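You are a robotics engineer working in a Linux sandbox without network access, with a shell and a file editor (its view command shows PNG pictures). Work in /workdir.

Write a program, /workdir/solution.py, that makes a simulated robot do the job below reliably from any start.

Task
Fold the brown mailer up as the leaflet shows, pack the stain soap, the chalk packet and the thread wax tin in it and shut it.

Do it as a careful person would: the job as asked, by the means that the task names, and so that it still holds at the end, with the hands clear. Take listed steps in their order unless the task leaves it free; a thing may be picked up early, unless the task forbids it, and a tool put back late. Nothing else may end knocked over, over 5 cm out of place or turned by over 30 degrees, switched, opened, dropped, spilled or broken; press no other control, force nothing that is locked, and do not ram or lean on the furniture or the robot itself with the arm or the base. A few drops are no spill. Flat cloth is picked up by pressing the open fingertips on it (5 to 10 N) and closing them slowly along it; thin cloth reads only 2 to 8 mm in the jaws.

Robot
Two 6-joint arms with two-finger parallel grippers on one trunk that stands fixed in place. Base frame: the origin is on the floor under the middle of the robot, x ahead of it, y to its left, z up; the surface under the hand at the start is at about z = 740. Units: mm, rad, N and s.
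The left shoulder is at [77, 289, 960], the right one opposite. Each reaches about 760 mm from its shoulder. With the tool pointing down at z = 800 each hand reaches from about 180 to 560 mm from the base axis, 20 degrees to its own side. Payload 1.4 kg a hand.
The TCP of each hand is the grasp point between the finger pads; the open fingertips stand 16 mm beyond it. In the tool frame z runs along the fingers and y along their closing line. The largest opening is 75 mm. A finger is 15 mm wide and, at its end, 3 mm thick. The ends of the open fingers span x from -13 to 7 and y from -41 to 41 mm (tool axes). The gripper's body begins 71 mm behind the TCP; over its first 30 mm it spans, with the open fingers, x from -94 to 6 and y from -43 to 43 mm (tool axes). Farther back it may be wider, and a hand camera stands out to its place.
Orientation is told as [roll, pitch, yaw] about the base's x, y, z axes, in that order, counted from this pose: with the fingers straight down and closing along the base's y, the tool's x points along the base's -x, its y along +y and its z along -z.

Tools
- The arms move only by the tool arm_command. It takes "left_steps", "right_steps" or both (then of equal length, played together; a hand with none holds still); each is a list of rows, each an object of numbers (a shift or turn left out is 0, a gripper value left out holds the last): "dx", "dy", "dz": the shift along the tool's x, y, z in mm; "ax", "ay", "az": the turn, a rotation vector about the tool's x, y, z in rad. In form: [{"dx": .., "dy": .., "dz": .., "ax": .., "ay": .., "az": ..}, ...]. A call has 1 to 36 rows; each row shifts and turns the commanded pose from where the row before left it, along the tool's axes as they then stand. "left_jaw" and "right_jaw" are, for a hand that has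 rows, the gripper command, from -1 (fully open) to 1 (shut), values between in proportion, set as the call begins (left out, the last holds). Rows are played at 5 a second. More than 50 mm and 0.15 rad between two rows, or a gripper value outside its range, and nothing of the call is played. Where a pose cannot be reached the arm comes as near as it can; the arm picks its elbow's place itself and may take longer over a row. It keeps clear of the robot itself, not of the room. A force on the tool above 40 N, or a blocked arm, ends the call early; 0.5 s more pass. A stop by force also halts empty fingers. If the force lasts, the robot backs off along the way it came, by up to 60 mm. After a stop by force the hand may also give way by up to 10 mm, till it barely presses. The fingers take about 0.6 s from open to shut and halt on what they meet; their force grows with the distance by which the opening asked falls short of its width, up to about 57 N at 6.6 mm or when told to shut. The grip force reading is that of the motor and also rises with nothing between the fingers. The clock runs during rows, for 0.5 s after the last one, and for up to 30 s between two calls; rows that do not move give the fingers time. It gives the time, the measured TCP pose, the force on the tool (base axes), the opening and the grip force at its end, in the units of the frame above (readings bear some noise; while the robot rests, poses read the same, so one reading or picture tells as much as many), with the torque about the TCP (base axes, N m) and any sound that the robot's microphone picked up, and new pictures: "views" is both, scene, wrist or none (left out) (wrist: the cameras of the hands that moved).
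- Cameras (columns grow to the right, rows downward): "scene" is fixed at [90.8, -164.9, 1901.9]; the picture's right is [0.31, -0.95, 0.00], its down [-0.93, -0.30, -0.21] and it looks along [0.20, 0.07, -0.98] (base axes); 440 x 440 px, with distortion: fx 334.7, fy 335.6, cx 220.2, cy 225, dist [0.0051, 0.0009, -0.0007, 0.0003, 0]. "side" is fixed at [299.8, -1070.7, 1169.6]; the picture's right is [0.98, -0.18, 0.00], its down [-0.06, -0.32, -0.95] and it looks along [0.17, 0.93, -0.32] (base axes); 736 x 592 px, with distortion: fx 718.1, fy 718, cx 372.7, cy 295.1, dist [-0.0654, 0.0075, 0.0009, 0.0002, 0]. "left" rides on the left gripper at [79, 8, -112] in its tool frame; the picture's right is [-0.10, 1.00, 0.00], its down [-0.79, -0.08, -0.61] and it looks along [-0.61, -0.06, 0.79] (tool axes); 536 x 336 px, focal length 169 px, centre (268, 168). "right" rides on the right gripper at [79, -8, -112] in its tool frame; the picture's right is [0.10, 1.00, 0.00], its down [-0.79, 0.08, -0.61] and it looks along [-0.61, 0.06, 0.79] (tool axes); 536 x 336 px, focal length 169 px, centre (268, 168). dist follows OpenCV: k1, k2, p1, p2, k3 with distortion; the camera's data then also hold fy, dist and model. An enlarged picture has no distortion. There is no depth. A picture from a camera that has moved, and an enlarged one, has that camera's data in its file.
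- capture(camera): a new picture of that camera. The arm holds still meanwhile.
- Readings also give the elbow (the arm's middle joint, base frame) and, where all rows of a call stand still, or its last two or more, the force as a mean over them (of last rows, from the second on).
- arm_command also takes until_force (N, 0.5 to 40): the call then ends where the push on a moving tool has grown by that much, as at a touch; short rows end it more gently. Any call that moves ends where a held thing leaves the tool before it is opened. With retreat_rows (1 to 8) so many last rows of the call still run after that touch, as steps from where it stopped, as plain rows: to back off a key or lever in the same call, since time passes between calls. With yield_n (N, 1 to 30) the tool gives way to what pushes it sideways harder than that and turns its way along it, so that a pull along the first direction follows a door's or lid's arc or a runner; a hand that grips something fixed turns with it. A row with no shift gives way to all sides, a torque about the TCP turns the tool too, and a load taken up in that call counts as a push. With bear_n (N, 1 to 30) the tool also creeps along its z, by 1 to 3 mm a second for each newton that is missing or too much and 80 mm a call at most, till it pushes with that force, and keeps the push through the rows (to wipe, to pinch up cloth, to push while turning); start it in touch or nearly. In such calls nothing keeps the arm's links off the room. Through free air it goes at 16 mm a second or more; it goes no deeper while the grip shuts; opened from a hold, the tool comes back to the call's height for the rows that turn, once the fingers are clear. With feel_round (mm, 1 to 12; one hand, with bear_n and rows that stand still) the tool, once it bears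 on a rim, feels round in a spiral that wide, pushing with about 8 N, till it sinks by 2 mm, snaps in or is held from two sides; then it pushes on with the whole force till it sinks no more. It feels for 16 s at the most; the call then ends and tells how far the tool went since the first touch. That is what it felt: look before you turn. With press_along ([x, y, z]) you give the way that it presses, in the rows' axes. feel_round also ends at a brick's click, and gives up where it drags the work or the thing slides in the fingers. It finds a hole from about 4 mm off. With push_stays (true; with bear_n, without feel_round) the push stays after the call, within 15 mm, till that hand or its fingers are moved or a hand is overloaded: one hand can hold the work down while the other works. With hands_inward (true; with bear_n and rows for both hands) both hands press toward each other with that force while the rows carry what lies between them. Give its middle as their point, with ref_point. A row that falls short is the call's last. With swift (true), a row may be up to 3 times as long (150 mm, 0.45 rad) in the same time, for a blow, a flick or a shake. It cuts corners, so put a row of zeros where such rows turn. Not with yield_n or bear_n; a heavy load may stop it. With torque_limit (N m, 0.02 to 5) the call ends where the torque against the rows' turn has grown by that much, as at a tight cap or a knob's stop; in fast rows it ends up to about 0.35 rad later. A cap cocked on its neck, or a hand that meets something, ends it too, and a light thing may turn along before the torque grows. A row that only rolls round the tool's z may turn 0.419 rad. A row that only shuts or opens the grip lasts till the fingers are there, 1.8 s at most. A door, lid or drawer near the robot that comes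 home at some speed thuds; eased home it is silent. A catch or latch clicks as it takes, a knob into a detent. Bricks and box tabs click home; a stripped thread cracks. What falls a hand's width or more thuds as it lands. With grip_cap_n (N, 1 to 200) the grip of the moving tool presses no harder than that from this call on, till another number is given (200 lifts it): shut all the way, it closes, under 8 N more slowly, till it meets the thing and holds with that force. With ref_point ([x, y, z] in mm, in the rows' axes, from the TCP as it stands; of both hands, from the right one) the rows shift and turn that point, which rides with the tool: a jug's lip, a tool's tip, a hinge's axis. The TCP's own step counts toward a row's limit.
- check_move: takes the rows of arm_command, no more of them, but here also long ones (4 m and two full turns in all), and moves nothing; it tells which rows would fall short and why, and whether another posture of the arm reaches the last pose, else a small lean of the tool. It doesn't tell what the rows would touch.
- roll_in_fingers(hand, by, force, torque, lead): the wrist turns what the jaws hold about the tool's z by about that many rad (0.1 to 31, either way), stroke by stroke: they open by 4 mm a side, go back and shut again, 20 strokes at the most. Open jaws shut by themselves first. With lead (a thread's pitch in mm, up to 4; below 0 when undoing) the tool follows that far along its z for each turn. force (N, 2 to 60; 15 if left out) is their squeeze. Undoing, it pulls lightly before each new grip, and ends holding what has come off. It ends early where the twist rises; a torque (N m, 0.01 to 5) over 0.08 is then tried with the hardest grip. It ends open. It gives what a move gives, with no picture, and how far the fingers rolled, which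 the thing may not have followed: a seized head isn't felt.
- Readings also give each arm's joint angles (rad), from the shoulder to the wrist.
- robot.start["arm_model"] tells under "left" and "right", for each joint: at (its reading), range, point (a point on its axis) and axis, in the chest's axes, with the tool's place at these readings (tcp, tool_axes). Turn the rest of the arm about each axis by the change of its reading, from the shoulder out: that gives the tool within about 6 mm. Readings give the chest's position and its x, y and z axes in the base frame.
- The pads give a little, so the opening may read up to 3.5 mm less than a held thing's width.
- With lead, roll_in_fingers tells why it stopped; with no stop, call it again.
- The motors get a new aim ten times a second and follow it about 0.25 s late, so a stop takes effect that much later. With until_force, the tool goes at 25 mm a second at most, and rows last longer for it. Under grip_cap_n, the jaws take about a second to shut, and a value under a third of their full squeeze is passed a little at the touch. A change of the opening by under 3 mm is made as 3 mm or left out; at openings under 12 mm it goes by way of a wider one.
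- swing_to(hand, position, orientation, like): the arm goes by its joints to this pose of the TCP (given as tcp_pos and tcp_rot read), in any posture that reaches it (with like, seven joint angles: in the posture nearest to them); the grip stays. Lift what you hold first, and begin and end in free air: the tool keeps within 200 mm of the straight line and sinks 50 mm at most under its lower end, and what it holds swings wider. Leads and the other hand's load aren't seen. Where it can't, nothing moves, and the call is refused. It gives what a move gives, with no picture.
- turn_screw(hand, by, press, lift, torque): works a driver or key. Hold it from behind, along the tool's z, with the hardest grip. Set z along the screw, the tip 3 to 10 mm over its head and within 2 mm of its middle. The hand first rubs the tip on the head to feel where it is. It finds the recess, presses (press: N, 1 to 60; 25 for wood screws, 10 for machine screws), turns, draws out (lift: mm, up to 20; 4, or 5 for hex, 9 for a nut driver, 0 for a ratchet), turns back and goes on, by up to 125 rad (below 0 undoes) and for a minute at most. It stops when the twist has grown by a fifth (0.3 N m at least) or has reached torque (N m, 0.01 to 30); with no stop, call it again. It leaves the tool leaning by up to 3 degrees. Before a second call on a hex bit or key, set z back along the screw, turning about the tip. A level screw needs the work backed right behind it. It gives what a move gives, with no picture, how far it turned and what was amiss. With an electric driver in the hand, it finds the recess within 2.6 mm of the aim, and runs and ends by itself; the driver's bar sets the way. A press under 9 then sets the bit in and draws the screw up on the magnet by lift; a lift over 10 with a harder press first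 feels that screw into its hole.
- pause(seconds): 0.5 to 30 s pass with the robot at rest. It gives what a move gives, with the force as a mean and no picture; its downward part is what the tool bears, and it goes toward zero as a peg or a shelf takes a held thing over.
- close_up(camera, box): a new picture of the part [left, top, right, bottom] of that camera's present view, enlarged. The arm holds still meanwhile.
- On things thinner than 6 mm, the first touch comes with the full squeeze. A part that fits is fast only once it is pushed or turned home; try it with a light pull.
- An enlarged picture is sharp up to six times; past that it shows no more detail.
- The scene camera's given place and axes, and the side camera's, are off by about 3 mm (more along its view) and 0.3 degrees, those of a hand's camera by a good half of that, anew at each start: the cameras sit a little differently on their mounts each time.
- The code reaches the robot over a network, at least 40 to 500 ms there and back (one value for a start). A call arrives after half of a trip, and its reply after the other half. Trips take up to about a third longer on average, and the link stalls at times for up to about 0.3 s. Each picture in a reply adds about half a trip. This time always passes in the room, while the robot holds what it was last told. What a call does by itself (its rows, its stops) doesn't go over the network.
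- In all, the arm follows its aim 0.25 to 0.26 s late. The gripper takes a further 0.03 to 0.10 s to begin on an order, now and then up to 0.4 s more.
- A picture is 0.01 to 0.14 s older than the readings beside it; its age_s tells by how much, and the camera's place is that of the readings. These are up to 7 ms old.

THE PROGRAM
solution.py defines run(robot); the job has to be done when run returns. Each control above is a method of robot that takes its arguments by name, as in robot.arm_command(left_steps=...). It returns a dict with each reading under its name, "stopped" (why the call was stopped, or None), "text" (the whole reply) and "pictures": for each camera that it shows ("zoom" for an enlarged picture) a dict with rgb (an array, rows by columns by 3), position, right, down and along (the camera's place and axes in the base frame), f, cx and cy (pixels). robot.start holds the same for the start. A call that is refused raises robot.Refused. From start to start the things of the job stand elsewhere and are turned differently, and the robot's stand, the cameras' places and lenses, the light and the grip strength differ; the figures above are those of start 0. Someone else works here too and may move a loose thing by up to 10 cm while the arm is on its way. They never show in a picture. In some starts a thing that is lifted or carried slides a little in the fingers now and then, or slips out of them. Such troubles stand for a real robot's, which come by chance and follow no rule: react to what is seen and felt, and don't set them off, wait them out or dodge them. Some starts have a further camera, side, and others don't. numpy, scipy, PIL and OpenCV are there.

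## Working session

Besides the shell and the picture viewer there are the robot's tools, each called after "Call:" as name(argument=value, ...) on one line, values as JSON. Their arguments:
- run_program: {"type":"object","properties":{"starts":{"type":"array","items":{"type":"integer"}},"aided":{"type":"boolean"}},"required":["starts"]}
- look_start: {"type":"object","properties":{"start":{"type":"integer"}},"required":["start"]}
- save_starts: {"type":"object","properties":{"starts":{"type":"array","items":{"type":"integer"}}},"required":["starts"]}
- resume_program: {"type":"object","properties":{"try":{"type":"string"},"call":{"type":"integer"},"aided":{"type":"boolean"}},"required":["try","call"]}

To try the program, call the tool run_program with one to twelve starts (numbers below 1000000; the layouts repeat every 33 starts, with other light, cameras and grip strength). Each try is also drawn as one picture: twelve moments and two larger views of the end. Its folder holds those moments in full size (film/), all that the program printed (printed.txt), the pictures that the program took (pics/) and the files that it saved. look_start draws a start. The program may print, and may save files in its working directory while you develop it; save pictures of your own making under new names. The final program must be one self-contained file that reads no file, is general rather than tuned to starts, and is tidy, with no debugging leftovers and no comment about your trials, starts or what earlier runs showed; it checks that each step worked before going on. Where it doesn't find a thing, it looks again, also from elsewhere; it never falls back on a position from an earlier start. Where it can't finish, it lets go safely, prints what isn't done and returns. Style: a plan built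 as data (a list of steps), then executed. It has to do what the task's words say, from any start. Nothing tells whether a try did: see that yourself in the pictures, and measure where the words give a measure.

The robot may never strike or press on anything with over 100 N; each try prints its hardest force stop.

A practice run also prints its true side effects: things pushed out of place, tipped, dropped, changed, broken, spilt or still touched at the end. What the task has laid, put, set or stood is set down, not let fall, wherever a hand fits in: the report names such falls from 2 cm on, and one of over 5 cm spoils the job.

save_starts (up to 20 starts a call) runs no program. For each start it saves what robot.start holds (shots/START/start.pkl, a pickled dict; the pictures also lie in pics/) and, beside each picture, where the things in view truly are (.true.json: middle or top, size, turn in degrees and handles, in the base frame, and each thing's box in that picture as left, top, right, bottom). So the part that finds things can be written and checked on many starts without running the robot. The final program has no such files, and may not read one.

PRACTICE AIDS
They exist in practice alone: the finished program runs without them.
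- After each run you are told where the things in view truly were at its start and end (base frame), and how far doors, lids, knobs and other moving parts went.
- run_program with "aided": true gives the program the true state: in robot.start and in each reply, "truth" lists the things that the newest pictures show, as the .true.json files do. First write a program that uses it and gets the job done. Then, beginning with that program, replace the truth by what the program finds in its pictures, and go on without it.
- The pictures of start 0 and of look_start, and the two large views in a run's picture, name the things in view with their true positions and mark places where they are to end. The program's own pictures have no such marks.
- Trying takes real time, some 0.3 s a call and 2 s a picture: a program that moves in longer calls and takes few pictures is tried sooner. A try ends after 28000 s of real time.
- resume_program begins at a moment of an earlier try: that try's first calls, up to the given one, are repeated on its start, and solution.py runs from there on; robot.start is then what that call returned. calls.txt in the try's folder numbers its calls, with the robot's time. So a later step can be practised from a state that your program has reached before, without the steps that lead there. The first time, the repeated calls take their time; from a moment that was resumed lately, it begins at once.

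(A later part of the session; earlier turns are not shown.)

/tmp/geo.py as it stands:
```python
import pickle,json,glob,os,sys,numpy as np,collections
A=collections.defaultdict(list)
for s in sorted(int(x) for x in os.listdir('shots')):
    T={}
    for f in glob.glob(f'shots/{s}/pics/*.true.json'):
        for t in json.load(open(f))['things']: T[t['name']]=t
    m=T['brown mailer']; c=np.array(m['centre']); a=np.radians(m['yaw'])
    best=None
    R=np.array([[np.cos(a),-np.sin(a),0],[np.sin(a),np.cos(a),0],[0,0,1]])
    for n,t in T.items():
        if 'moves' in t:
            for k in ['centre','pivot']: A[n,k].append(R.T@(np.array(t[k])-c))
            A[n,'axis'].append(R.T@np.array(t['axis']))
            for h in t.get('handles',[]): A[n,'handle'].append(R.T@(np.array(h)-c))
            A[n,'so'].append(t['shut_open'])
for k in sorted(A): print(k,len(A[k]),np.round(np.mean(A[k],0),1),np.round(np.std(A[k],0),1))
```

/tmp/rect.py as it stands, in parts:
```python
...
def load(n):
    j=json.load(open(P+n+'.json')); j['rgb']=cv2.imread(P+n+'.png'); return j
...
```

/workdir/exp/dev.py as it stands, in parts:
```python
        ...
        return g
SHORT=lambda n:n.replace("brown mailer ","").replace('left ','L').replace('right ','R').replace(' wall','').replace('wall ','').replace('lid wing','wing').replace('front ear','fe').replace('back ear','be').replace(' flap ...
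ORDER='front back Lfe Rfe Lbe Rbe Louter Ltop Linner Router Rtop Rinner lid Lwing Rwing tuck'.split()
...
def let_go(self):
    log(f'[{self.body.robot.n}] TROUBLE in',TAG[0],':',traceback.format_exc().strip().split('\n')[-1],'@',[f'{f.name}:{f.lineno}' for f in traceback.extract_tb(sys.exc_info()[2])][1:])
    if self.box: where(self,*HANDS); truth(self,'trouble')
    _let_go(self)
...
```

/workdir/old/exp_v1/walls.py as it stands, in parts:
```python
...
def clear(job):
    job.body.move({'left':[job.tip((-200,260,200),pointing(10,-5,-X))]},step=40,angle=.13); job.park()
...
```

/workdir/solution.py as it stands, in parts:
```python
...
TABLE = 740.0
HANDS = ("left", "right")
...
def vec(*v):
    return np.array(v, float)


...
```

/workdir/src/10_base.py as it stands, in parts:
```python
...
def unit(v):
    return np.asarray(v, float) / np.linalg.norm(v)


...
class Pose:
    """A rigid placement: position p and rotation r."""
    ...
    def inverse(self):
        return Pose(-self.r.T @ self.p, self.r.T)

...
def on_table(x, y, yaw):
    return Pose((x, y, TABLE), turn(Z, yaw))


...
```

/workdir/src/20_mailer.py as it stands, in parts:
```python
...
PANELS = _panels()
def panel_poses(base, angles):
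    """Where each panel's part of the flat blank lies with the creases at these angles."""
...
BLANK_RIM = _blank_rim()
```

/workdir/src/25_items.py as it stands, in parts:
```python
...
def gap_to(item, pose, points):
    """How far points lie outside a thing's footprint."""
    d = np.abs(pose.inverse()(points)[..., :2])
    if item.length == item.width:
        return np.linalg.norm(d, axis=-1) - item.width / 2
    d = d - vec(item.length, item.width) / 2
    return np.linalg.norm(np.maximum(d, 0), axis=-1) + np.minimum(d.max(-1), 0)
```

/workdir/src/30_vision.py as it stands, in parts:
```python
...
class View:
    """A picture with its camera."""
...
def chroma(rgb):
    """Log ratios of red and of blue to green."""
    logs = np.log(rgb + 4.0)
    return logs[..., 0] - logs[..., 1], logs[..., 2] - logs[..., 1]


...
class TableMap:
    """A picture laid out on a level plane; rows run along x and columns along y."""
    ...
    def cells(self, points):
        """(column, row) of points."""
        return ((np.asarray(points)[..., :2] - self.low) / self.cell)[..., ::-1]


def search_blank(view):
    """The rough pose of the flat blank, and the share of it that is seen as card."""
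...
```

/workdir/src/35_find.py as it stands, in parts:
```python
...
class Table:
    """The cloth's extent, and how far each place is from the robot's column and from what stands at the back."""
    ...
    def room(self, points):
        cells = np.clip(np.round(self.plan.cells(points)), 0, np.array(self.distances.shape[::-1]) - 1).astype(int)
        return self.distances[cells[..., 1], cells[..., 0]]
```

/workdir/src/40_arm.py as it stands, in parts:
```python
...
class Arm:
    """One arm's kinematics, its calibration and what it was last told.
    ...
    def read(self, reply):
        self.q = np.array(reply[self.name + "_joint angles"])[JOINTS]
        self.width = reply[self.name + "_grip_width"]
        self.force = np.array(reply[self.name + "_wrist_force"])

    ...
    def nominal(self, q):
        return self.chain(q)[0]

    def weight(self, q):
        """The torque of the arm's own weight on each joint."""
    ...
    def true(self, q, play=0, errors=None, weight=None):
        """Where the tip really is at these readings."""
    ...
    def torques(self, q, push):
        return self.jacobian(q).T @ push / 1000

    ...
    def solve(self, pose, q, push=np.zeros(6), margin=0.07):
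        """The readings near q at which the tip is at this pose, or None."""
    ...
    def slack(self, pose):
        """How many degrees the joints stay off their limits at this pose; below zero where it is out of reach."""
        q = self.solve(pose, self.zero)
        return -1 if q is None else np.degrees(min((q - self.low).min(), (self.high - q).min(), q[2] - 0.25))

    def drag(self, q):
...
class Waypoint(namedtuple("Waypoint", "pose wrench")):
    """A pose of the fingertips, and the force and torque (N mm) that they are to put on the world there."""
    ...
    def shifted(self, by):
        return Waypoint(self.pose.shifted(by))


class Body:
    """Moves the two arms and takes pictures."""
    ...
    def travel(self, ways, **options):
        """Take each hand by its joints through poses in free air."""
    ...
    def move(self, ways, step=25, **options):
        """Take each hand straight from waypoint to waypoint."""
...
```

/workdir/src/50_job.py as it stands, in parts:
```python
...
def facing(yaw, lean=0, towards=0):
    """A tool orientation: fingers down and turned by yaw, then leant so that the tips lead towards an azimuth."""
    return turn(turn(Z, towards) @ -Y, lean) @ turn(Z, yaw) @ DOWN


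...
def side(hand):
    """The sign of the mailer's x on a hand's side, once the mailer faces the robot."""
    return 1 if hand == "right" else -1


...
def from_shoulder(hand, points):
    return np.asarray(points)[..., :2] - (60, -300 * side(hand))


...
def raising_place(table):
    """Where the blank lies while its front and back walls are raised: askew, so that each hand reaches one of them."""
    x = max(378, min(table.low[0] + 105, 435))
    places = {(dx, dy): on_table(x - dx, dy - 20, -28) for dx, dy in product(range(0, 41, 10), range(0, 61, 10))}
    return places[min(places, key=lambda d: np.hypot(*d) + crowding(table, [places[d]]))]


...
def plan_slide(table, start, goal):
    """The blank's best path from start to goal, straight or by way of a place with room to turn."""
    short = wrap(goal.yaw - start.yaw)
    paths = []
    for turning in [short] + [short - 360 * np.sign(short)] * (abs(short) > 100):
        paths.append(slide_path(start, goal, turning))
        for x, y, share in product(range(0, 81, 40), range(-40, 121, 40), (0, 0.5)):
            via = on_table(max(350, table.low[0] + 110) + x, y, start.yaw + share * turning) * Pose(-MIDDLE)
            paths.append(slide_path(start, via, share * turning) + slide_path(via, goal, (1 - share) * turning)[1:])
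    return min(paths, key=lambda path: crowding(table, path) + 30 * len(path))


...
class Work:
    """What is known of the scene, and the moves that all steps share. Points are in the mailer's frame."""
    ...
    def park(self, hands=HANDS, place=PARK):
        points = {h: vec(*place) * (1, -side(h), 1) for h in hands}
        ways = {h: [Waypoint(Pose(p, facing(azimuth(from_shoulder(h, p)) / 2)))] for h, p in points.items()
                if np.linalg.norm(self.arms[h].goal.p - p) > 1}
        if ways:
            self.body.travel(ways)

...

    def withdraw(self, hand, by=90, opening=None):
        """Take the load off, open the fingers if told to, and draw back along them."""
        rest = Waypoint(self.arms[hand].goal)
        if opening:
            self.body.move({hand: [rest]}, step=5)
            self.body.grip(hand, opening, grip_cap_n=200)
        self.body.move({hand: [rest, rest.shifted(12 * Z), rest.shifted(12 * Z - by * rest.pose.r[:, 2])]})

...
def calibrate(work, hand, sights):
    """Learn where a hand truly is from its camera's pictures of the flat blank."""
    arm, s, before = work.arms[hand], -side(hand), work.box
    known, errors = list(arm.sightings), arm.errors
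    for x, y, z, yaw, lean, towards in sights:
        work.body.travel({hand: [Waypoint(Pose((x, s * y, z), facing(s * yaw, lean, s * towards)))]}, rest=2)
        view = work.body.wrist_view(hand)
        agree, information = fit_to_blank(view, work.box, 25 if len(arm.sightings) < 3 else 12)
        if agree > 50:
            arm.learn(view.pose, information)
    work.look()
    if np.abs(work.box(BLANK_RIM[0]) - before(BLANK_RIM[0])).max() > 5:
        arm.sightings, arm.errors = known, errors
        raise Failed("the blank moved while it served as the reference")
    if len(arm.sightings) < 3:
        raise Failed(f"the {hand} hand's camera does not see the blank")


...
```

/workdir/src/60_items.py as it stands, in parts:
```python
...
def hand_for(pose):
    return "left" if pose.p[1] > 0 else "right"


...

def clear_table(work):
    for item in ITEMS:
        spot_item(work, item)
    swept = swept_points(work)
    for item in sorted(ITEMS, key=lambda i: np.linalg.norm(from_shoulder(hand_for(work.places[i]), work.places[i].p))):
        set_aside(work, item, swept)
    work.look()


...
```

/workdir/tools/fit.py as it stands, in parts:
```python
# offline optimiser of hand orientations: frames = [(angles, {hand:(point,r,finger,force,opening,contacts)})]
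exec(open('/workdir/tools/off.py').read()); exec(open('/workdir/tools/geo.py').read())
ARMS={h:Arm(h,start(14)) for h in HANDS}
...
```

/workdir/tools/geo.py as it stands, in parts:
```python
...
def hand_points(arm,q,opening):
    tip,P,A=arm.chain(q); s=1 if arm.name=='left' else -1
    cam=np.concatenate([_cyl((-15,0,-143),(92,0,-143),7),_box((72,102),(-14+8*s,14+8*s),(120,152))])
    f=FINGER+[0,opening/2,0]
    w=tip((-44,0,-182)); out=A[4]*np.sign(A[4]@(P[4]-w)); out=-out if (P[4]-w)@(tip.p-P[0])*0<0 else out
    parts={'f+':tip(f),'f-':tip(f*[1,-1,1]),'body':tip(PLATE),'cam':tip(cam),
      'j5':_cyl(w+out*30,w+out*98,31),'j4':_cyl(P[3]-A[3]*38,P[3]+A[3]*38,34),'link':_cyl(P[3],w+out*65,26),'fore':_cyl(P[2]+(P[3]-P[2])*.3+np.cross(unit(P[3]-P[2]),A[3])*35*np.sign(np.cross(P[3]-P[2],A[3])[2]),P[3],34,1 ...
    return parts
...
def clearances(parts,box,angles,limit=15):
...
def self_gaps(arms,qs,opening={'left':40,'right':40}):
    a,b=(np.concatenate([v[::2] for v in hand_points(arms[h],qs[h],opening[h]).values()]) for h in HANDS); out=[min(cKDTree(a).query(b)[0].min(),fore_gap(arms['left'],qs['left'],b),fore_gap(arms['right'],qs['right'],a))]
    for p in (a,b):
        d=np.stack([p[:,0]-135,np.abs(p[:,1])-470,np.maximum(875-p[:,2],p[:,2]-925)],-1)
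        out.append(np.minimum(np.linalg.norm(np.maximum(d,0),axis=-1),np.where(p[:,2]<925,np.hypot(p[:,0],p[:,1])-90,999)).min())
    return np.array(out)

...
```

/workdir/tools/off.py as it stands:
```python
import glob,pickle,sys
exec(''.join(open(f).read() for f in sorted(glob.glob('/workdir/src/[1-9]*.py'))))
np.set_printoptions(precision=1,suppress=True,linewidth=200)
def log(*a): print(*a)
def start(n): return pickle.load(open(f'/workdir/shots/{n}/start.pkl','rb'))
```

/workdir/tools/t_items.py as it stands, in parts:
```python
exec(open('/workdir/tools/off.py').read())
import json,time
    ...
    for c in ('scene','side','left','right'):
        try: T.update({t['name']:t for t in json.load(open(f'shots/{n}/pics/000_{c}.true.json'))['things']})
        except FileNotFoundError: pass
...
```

```bash
cd /workdir && cat > dry.py <<'E'
#!/usr/bin/env python3
"""dry.py LAYOUT... : run the plan with ideal arms; report joint margins, self gaps and static clearances"""
import os,sys,traceback,json
os.chdir('/workdir'); exec(open('tools/off.py').read()); exec(open('tools/geo.py').read())
SHORT=lambda n:n.replace('left ','L').replace('right ','R').replace('front ear','fe').replace('back ear','be')
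LIM=float(os.environ.get('LIM',10)); VERB=os.environ.get('V',''); ONLY=os.environ.get('ONLY','')
class Any(float):
    __lt__=__gt__=lambda s,o:True
class Fake:
    Refused=Failed
    def __init__(s,n): s.start=start(n)
    def pause(s,**k): return s.start
def truths(n):
    T={}
    for c in ('scene','side','left','right'):
        try: T.update({t['name']:t for t in json.load(open(f'shots/{n}/pics/000_{c}.true.json'))['things']})
        except FileNotFoundError: pass
    return T
S={}
def parts(h,q):
    a=work.arms[h]; fix=a.true(q,weight=a.weight(q)-a.torques(q,a.push))*a.nominal(q).inverse(); return {k:fix(v) for k,v in hand_points(a,q,OPEN[h]).items()}
def note(key,value,where):
    if value<S.get(key,(1e9,))[0]: S[key]=(value,where)
def drive(self,plans,jaws=None,**o):
    OPEN.update(jaws or {}); fr=sys._getframe(1); kind=fr.f_code.co_name
    while fr.f_code.co_name in ('travel','move','follow','park','hold','withdraw','carry') : fr=fr.f_back
    at=f'{fr.f_code.co_name}:{kind[0]}{sys._getframe(2).f_lineno}'; n=max(map(len,plans.values())); CALLS[0]+=1; CALLS[1]+=n
    for i in range(n):
        for h,p in plans.items():
            a=self.arms[h]; q,a.goal,a.push=p[min(i,len(p)-1)]; a.q=a.aim=q; a.sent=q+a.torques(q,a.push)/a.STIFFNESS
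            note('J',np.degrees(np.minimum(a.sent-a.low,a.high-a.sent).min()),at+h[0]+str(np.argmin(np.minimum(a.sent-a.low,a.high-a.sent))))
        if kind!='travel' and i<n-1 and i%3: continue
        g=self_gaps(self.arms,{h:self.arms[h].sent for h in HANDS},OPEN); note('arms',g[0],at); note('body',g[1:].min(),at)
        for h in plans:
            P=parts(h,self.arms[h].aim); allp=np.concatenate(list(P.values()))
            if kind=='travel' or STEP[0] in ('pack','clear_table'):
                for k,g in clearances(P,work.box,work.shape,LIM).items():
                    if not (kind!='travel' and k[1]=='table' and k[0][0]=='f'): note(f'{h[0]}.{k[0]}/{SHORT(k[1])}',g,at)
            if work.table:
                low=allp[(allp[:,2]<TABLE+130)&(allp[:,0]>300)]
                if len(low): note('room',work.table.room(low).min(),at+h[0])
            for it,pose in TRUE.items():
                near=allp[allp[:,2]<TABLE+it.height+6]
                if len(near) and it is not CUR[0]:
                    g=gap_to(it,pose,near).min()
                    if g<LIM: note(f'{h[0]}/{it.name.split()[-1]}',g,at)
Body.drive=drive
Body.grip=lambda s,h,o,**k:OPEN.update({h:o})
def follow(s,h,W,step=10,jaws=None,**k):
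    for w in W: s.move({h:[w]},step,jaws=jaws)
Body.follow=follow
Arm.pose=lambda s:s.goal if hasattr(s,'goal') else s.true(s.q)
Arm.width=property(lambda s:Any(3),lambda s,v:None)
def look(self,*a,**k): self.park()
Work.look=look
Body.wrist_view=Body.scene_view=lambda *a,**k:None
def find_item(view,item,*a,**k): return TRUE[item]
def survey(work):
    m=T['brown mailer']; work.box=on_table(*m['centre'][:2],m['yaw']); work.park(place=Work.ASIDE); work.table=Table(work.body.scene,work.box)
def calibrate(work,hand,sights):
    s=-side(hand)
    for x,y,z,yaw,lean,towards in sights: work.body.travel({hand:[Waypoint(Pose((x,s*y,z),facing(s*yaw,lean,s*towards)))]})
    work.look()
_pick=pick
def pick(work,item,packing):
    CUR[0]=item; r=_pick(work,item,packing); EV.append(f'pick {item.name.split()[-1]}'); 
    if packing: del TRUE[item]
    return r
_wp=waiting_place
def waiting_place(work,item,*a):
    p=TRUE[item]=_wp(work,item,*a); EV.append('-> %.0f,%.0f'%tuple(p.p[:2])); return p
_drag=drag
def drag(work,item):
    CUR[0]=item; _drag(work,item); p=TRUE[item]; TRUE[item]=p.shifted(-120*vec(*unit(from_shoulder(hand_for(p),p.p)),0)); EV.append('drag '+item.name.split()[-1])
_ss=slide_stroke
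def slide_stroke(work,path): _ss(work,path); EV.append('stroke %.0f,%.0f,%.0f'%(*work.box.p[:2],work.box.yaw))
if os.environ.get('EXP'): exec(open(os.environ['EXP']).read())
for n in map(int,sys.argv[1:]):
    T=truths(n); TRUE={i:on_table(*T[i.name]['centre'][:2],T[i.name]['yaw']) for i in ITEMS}; OPEN={h:75 for h in HANDS}; CALLS=[0,0]; STEP=['']
    work=Work(Fake(n)); print('==== layout',n)
    for name,step,*args in PLAN:
        S.clear(); EV=[]; CUR=[None]; STEP[0]=step.__name__; err=''
        if ONLY and step.__name__ not in ('survey',) and STEP[0]==ONLY.split(',')[-1]+'!': break
        try: globals()[step.__name__](work,*args)
        except Failed as e: err='!!! '+str(e)+str([f'{f.name}:{f.lineno}' for f in traceback.extract_tb(e.__traceback__)][1:-1])
        lim={'J':12,'arms':25,'body':25,'room':15}
        out=[f'{k}={v:.0f}@{w}' for k,(v,w) in S.items() if v<lim.get(k,LIM) or VERB]
        if out or EV or err: print(f' {step.__name__} {args[0] if args and isinstance(args[0],str) else ""}:',*EV,'|',*out,err)
        if STEP[0]==ONLY: break
    print(' calls, rows',CALLS)
E
time python3 dry.py 14
```

```text
==== layout 14
 survey : | J=7@survey:t851r3 
 calibrate left: | J=8@look:t851r3 Traceback (most recent call last):
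  File "/workdir/dry.py", line 84, in <module>
    try: globals()[step.__name__](work,*args)
         ~~~~~~~~~~~~~~~~~~~~~~~~^^^^^^^^^^^^
  File "<string>", line 1155, in clear_table
  File "<string>", line 1115, in swept_points
  File "<string>", line 823, in plan_slide
TypeError: can't multiply sequence by non-int of type 'numpy.bool'

real	0m3.974s
user	0m3.957s
sys	0m0.102s
```

```bash
cd /workdir && cat > tools/off.py <<'E'
import glob,pickle,sys
for _f in sorted(glob.glob('/workdir/src/[1-9]*.py')): exec(compile(open(_f).read(),_f,'exec'))
np.set_printoptions(precision=1,suppress=True,linewidth=200)
def log(*a): print(*a)
def start(n): return pickle.load(open(f'/workdir/shots/{n}/start.pkl','rb'))
E
sed -i 's/\* (abs(short) > 100):/* int(abs(short) > 100):/' src/50_job.py && time python3 dry.py 14
```

```text
==== layout 14
 survey : | J=7@survey:t118r3 
 calibrate left: | J=8@look:t118r3 
 clear_table : pick soap -> 410,470 | 
 slide_blank : stroke 378,-20,-28 | 
 calibrate left: | J=4@calibrate:t62l5 
 calibrate right: | J=4@calibrate:t62r5 
 fold_ears right: | room=0@fold_ear:m50r 
 pack : pick soap | l.f+/floor=10@pack:m159 l.f-/floor=9@pack:m159 
 pack : pick packet | l.f+/floor=4@pack:m159 l.f-/floor=4@pack:m159 
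 pack : pick tin | body=4@pick:t56 r.f-/Rinner=9@pack:m161 
 calls, rows [458, 2607]
real	0m25.264s
user	0m25.321s
sys	0m0.120s
```

```bash
cd /workdir && cat > tools/leaf.py <<'E'
exec(open('/workdir/tools/off.py').read())
import json
out={}; ims=[]
for n in range(20):
    v=View(start(n)['pictures']['scene']); m=TableMap(v,TABLE,2.0,(400,-800),(1100,100))
    r,b=chroma(m.rgb); w=((np.abs(r)<.15)&(np.abs(b)<.2)&(m.rgb[...,1]>120)&m.seen).astype(np.uint8)
    w=cv2.morphologyEx(w,cv2.MORPH_CLOSE,np.ones((15,15),np.uint8)); w=cv2.morphologyEx(w,cv2.MORPH_OPEN,np.ones((31,31),np.uint8))
    c=max(cv2.findContours(w,cv2.RETR_EXTERNAL,cv2.CHAIN_APPROX_SIMPLE)[0],key=cv2.contourArea); h=cv2.convexHull(c)
    im=m.rgb.astype(np.uint8)[:,:,::-1].copy()
    for x in range(500,1100,100): cv2.line(im,(0,(x-400)//2),(450,(x-400)//2),(255,0,0),1)
    for y in range(-700,100,100): cv2.line(im,((y+800)//2,0),((y+800)//2,350),(255,0,0),1)
    im=im[::-1,::-1].copy(); cv2.putText(im,str(n),(3,20),0,.7,(0,255,255),2); ims.append(im[60:,:])
cv2.imwrite('v/a.png',np.vstack([np.hstack(ims[i:i+4]) for i in range(0,20,4)]))
E
python3 tools/leaf.py
```

```text
(no output)
```

View /workdir/v/a.png

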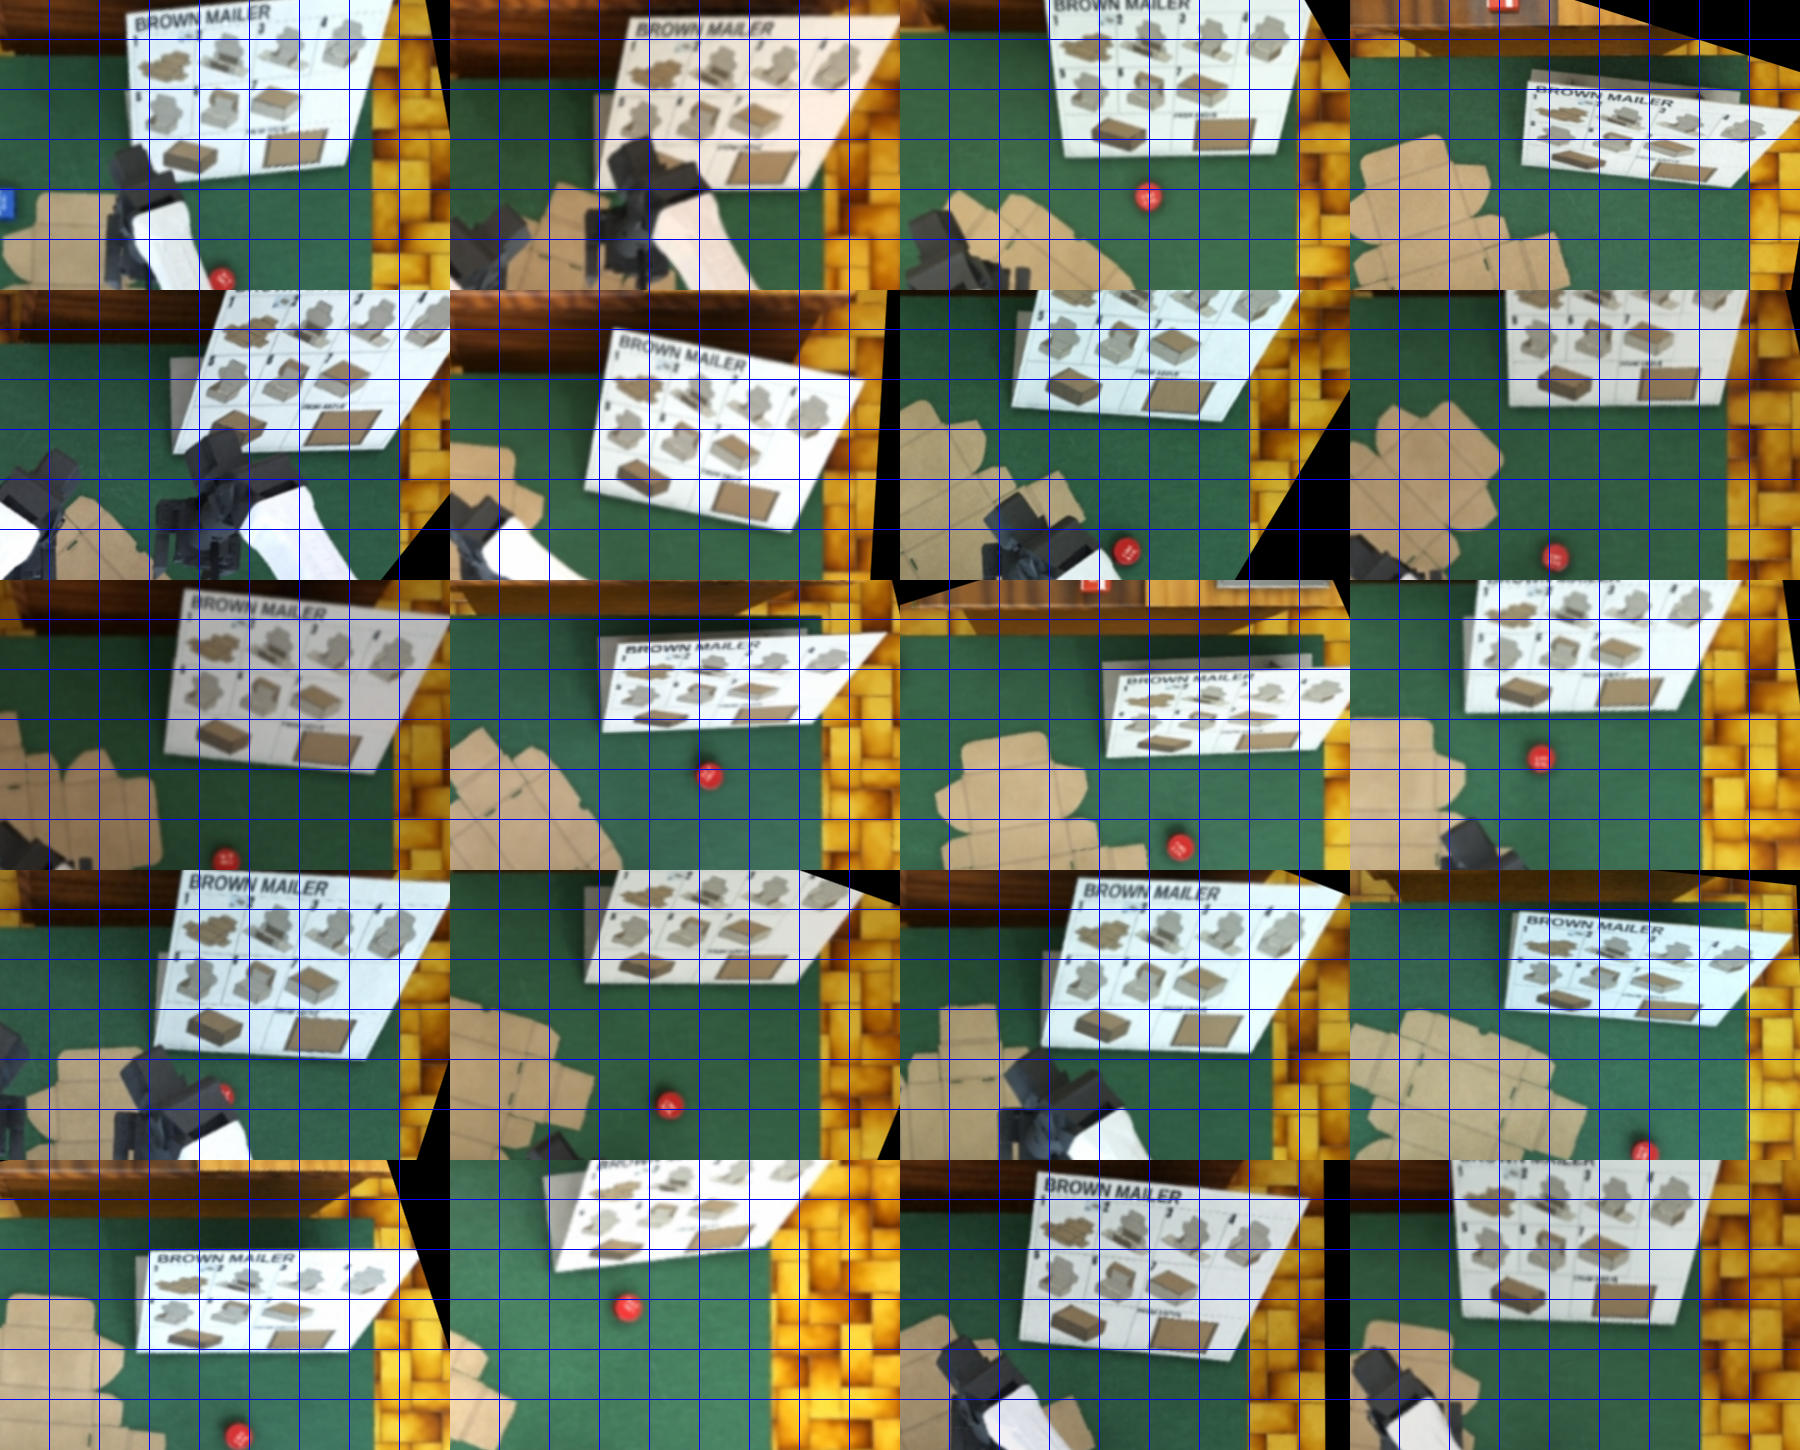

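```bash
cd /workdir && python3 - <<'E'
s=open('dry.py').read()
s=s.replace("S={}\n",'''S={}
LEAF={0:(606,-160,6),1:(600,-190,0),2:(666,-230,1),3:(650,-244,-6),4:(654,-246,1),5:(580,-170,-11),6:(746,-124,-4),7:(750,-220,0),8:(636,-228,-5),9:(676,-206,2),10:(626,-312,2),11:(714,-130,1),12:(624,-206,-3),13:(754,-170,0),14:(626,-184,-1),15:(702,-212,-5),16:(594,-172,0),17:(754,-110,7),18:(624,-140,-6),19:(664,-124,-2)}
def leaf_gap(n,pts):
    d=on_table(*LEAF[n]).inverse()(pts); g=np.stack([(d[:,2]*.5-d[:,0]*.866),np.maximum(d[:,1],-425-d[:,1]),d[:,2]-262,d[:,0]-190],1)
    return (np.linalg.norm(np.maximum(g,0),axis=1)+np.minimum(g.max(1),0)).min()
''',1)
s=s.replace('''            if work.table:
                low=allp[(allp[:,2]<TABLE+130)&(allp[:,0]>300)]
                if len(low): note('room',work.table.room(low).min(),at+h[0])
''','''            note('leaf',leaf_gap(LAY,allp),at+h[0])
''')
s=s.replace("for n in map(int,sys.argv[1:]):\n","for n in map(int,sys.argv[1:]):\n    LAY=n\n").replace("'room':15","'leaf':35")
s=s.replace("Body.grip=lambda s,h,o,**k:OPEN.update({h:o})","Body.grip=lambda s,h,o,**k:OPEN.update({h:max(o,CUR[0].width if CUR[0] else 0)})")
s=s.replace("S.clear(); EV=[]","S.clear(); EV=[]").replace("        lim={","        if work.shape['front']==0 or 1: note('cardleaf',leaf_gap(n,np.concatenate([p(np.c_[PANELS[k][3],np.zeros(len(PANELS[k][3]))]) for k,p in panel_poses(work.box,work.shape).items()])),'') if STEP[0] not in ('survey','calibrate','clear_table') else 0\n        lim={'cardleaf':20,")
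open('dry.py','w').write(s)
s=open('src/40_arm.py').read()
s=s.replace('''        """How many degrees the joints stay off their limits at this pose; below zero where it is out of reach."""
        q = self.solve(pose, self.zero)
        return -1 if q is None else np.degrees(min((q - self.low).min(), (self.high - q).min(), q[2] - 0.25))
''','''        """How many degrees the joints stay off their limits at this pose; below zero where the hand cannot go."""
        q = self.solve(pose, self.zero)
        if q is None or (pose([(87, 0, -136), (-44, 0, -212)])[:, 0] < (185, 205)).any():
            return -1
        return np.degrees(min((q - self.low).min(), (self.high - q).min(), q[2] - 0.25))
''')
open('src/40_arm.py','w').write(s)
E
(python3 dry.py 0 1 2 3 4 5 6 7 8 9 > /tmp/d0.txt 2>&1 &) ; python3 dry.py 10 11 12 13 14 15 16 17 18 19 > /tmp/d1.txt 2>&1; sleep 15; cat /tmp/d0.txt /tmp/d1.txt | grep -v "^ survey\|calibrate.*J=[478]@\|calls" | cut -c1-250
```

```text
==== layout 0
 clear_table : | !!! the left hand cannot reach [275. 312. 828.]['clear_table:142', 'set_aside:126', 'drag:76', 'drag:89']
 slide_blank : stroke 378,-20,-28 | cardleaf=17@ 
 fold_front : | cardleaf=17@ 
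 raise_back : | cardleaf=17@ 
 fold_back : | cardleaf=17@ 
 pack : | !!! the left hand cannot reach [275. 312. 828.]['pack:148', 'set_aside:126', 'drag:76', 'drag:89']
 pack : pick packet | l.cam/tuck=0@pick:m52 l.cam/lid=0@pick:m52 l.cam/Lwing=0@pick:m52 l.j4/tuck=0@pick:m52 l.cam/Ltop=9@pick:m52 l.fore/tuck=9@pick:m52 l.body/tuck=7@pack:m78 l.f+/Lwing=8@pack:m78 l.f-/lid=0@pack:m78 l.f-/Lwing=0@pack:m78 l.body/li
 pack : pick tin | r.f+/floor=1@pack:m159 r.f-/Rinner=9@pack:m161 
==== layout 1
 clear_table : pick soap -> 380,440 pick packet -> 500,425 | 
 slide_blank : stroke 472,78,55 stroke 378,-10,-28 | leaf=20@slide_stroke:m269r 
 place_mailer : | l.f+/tuck=5@look:t118 
 fold_ears right: | J=11@fold_ear:m52r2 
 fold_ears left: | J=11@fold_ear:m52l2 
 pack : pick soap | l.f-/floor=2@pack:m159 
 pack : pick packet | l.f+/floor=4@pack:m159 l.f-/floor=4@pack:m159 
 pack : pick tin | body=9@pack:m78 r.f+/floor=1@pack:m159 r.f-/Rinner=9@pack:m161 
 fold_wing right: | J=12@fold_wing:m245r5 
 fold_wing left: | J=12@fold_wing:m245l5 
==== layout 2
 clear_table : pick soap -> 395,365 pick packet -> 515,365 | 
 slide_blank : stroke 378,-20,-28 | 
 pack : pick soap | l.f-/floor=2@pack:m159 
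 pack : pick packet | l.f+/floor=4@pack:m159 l.f-/floor=4@pack:m159 
 pack : pick tin | r.f+/floor=1@pack:m159 r.f-/Rinner=9@pack:m161 
==== layout 3
 clear_table : pick packet -> 395,365 pick soap -> 515,365 | 
 slide_blank : stroke 378,-20,-28 | 
 place_mailer : | l.f+/tuck=9@look:t118 
 pack : pick soap | l.f-/floor=2@pack:m159 
 pack : pick packet | l.f+/floor=4@pack:m159 l.f-/floor=4@pack:m159 
 pack : pick tin | r.f+/floor=1@pack:m159 r.f-/Rinner=9@pack:m161 
==== layout 4
 clear_table : pick soap -> 395,395 pick packet -> 515,395 | 
 slide_blank : stroke 378,-10,-28 | 
 place_mailer : | l.f+/tuck=8@look:t118 
 pack : pick soap | l.f-/floor=2@pack:m159 
 pack : pick packet | l.f+/floor=4@pack:m159 l.f-/floor=4@pack:m159 
 pack : pick tin | r.f+/floor=1@pack:m159 r.f-/Rinner=9@pack:m161 
==== layout 5
 clear_table : | !!! the left hand cannot reach [282. 312. 830.]['clear_table:142', 'set_aside:126', 'drag:76', 'drag:89']
 slide_blank : stroke 378,-20,-28 | cardleaf=1@ 
 fold_front : | cardleaf=1@ 
 raise_back : | leaf=32@raise_back:m170r cardleaf=1@ 
 fold_back : | leaf=32@fold_back:m170r cardleaf=1@ 
 place_mailer : | l.f+/tuck=5@look:t118 
 fold_ears right: | J=11@fold_ear:m52r2 leaf=19@fold_ear:m52r 
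 fold_ears left: | J=11@fold_ear:m52l2 
 pack : | !!! the left hand cannot reach [282. 312. 830.]['pack:148', 'set_aside:126', 'drag:76', 'drag:89']
 pack : pick packet | l.f+/floor=4@pack:m159 l.f-/floor=4@pack:m159 
 pack : pick tin | r.f+/floor=1@pack:m159 r.f-/Rinner=9@pack:m161 
 fold_wing right: | J=12@fold_wing:m245r5 
 fold_wing left: | J=12@fold_wing:m245l5 
==== layout 6
 slide_blank : stroke 405,-20,-28 | 
 roll_side left: | l/soap=1@roll_side:m202 
 pack : pick soap | l.f-/floor=2@pack:m159 
 pack : pick packet | l.f+/floor=4@pack:m159 l.f-/floor=4@pack:m159 
 pack : pick tin | r.f+/floor=1@pack:m159 r.f-/Rinner=9@pack:m161 
==== layout 7
 clear_table : pick tin -> 410,-350 pick soap -> 395,380 drag packet pick packet -> 515,395 | l.f-/Linner=1@pick:m52 
 slide_blank : stroke 391,-18,-32 | 
 raise_back : | J=11@raise_back:m65l3 
 fold_back : | J=6@fold_back:t81l3 
 pack : pick soap | l.f-/floor=2@pack:m159 
 pack : pick packet | l.f+/floor=4@pack:m159 l.f-/floor=4@pack:m159 
 pack : pick tin | r.f+/floor=1@pack:m159 r.f-/Rinner=9@pack:m161 
==== layout 8
 clear_table : pick soap -> 320,425 pick soap -> 320,425 pick soap -> 320,425 pick soap -> 320,425 | body=2@set_aside:m170 !!! the stain soap does not get to a free place['clear_table:142']
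 slide_blank : stroke 372,11,-71 stroke 378,-20,-28 | 
 place_mailer : | l.f+/tuck=9@look:t118 
 pack : pick soap -> 320,425 pick soap -> 320,425 pick soap -> 320,425 pick soap -> 320,425 | body=25@set_aside:m170 !!! the stain soap does not get to a free place['pack:148']
 pack : pick packet | l.f+/floor=4@pack:m159 l.f-/floor=4@pack:m159 
 pack : pick tin | r.f+/floor=1@pack:m159 r.f-/Rinner=9@pack:m161 
==== layout 9
 clear_table : pick packet -> 395,380 pick soap -> 515,365 | 
 slide_blank : stroke 378,-20,-28 | 
 pack : pick soap | l.f-/floor=2@pack:m159 
 pack : pick packet | l.f+/floor=4@pack:m159 l.f-/floor=4@pack:m159 
 pack : pick tin | r.f+/floor=1@pack:m159 r.f-/Rinner=9@pack:m161 
==== layout 10
 clear_table : pick soap -> 395,365 pick packet -> 515,365 | 
 slide_blank : stroke 378,-20,-28 | 
 place_mailer : | l.f+/tuck=10@look:t118 
 pack : pick soap | l.f-/floor=2@pack:m159 
 pack : pick packet | l.f+/floor=4@pack:m159 l.f-/floor=4@pack:m159 
 pack : pick tin | r.f+/floor=1@pack:m159 r.f-/Rinner=9@pack:m161 
==== layout 11
 clear_table : pick packet -> 410,380 pick soap -> 380,500 | 
 slide_blank : stroke 385,-20,-28 | 
 pack : pick soap | l.f-/floor=2@pack:m159 
 pack : pick packet | l.f+/floor=4@pack:m159 l.f-/floor=4@pack:m159 
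 pack : pick tin | r.f+/floor=1@pack:m159 r.f-/Rinner=9@pack:m161 
==== layout 12
 clear_table : pick soap -> 395,365 | 
 slide_blank : stroke 378,-20,-28 | 
 pack : pick soap | l.f-/floor=2@pack:m159 
 pack : pick packet | l.f+/floor=4@pack:m159 l.f-/floor=4@pack:m159 
 pack : pick tin | r.f+/floor=1@pack:m159 r.f-/Rinner=9@pack:m161 
==== layout 13
 clear_table : pick packet -> 380,395 | 
 slide_blank : stroke 395,-20,-28 | 
 pack : pick soap | l.f-/floor=2@pack:m159 
 pack : pick packet | l.f+/floor=4@pack:m159 l.f-/floor=4@pack:m159 
 pack : pick tin | r.f+/floor=1@pack:m159 r.f-/Rinner=9@pack:m161 
==== layout 14
 clear_table : pick soap -> 410,470 | 
 slide_blank : stroke 378,-20,-28 | 
 pack : pick soap | l.f-/floor=2@pack:m159 
 pack : pick packet | l.f+/floor=4@pack:m159 l.f-/floor=4@pack:m159 
 pack : pick tin | r.f+/floor=1@pack:m159 r.f-/Rinner=9@pack:m161 
==== layout 15
 clear_table : pick soap -> 320,395 pick soap -> 320,395 pick soap -> 320,395 pick soap -> 320,395 | body=0@set_aside:m170 !!! the stain soap does not get to a free place['clear_table:142']
 slide_blank : stroke 378,-20,-28 | 
 pack : pick soap -> 320,395 pick soap -> 320,395 pick soap -> 320,395 pick soap -> 320,395 | !!! the stain soap does not get to a free place['pack:148']
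 pack : pick packet | l.f+/floor=4@pack:m159 l.f-/floor=4@pack:m159 
 pack : pick tin | r.f+/floor=1@pack:m159 r.f-/Rinner=9@pack:m161 
==== layout 16
 clear_table : pick soap -> 380,440 pick packet -> 500,395 | 
 slide_blank : stroke 358,0,-28 | 
 place_mailer : | body=14@place_mailer:t98 l.f+/tuck=8@look:t118 
 pack : pick soap | l.f-/floor=2@pack:m159 
 pack : pick packet | l.f+/floor=4@pack:m159 l.f-/floor=4@pack:m159 
 pack : pick tin | r.f+/floor=1@pack:m159 r.f-/Rinner=9@pack:m161 
==== layout 17
 clear_table : drag soap pick soap -> 425,530 | l/packet=-24@drag:m91 
 slide_blank : stroke 474,42,3 stroke 430,-20,-28 | 
 raise_back : | J=7@raise_back:m65l3 
 fold_back : | !!! the left hand cannot reach [566. 236. 880.]['fold_back:81']
 place_mailer : | arms=-21@place_mailer:m52 
 pack : pick soap | l.f-/floor=2@pack:m159 
 pack : pick packet | l.f+/floor=4@pack:m159 l.f-/floor=4@pack:m159 
 pack : pick tin | r.f+/floor=1@pack:m159 r.f-/Rinner=9@pack:m161 
==== layout 18
 clear_table : pick soap -> 440,455 | 
 slide_blank : stroke 338,-20,-28 | 
 place_mailer : | body=4@place_mailer:m52 
 pack : pick soap | l.f-/floor=2@pack:m159 
 pack : pick packet | l.f+/floor=4@pack:m159 l.f-/floor=4@pack:m159 
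 pack : pick tin | r.f+/floor=1@pack:m159 r.f-/Rinner=9@pack:m161 
==== layout 19
 slide_blank : stroke 378,-20,-28 | 
 place_mailer : | l.f+/tuck=9@look:t118 
 pack : pick soap | l.f-/floor=2@pack:m159 
 pack : pick packet | l.f+/floor=4@pack:m159 l.f-/floor=4@pack:m159 
 pack : pick tin | r.f+/floor=1@pack:m159 r.f-/Rinner=9@pack:m161 
```

```bash
cd /workdir && cat > tools/t_table.py <<'E'
exec(open('/workdir/tools/off.py').read())
import json
ims=[]
for n in range(20):
    v=View(start(n)['pictures']['scene']); m=[t for t in json.load(open(f'shots/{n}/pics/000_scene.true.json'))['things'] if t['name']=='brown mailer']
    b=on_table(*m[0]['centre'][:2],m[0]['yaw']) if m else search_blank(v)[0]
    t=Table(v,b); im=t.plan.rgb.astype(np.uint8)[:,:,::-1].copy(); im[t.distances==0]=(im[t.distances==0]*.5+[127,0,127]).astype(np.uint8)
    lo,hi=t.plan.cells(t.low).astype(int),t.plan.cells(t.high).astype(int); cv2.rectangle(im,tuple(lo),tuple(hi),(0,255,255),1)
    for p in raising_place(t)(BLANK_RIM[0]): im[tuple(t.plan.cells(p)[::-1].astype(int))]=(255,255,255)
    im=im[::-1,::-1].copy(); cv2.putText(im,str(n),(3,20),0,.7,(0,255,255),2); ims.append(im)
cv2.imwrite('v/a.png',np.vstack([np.hstack(ims[i:i+5]) for i in range(0,20,5)]))
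E
python3 tools/t_table.py
```

```text
(no output)
```

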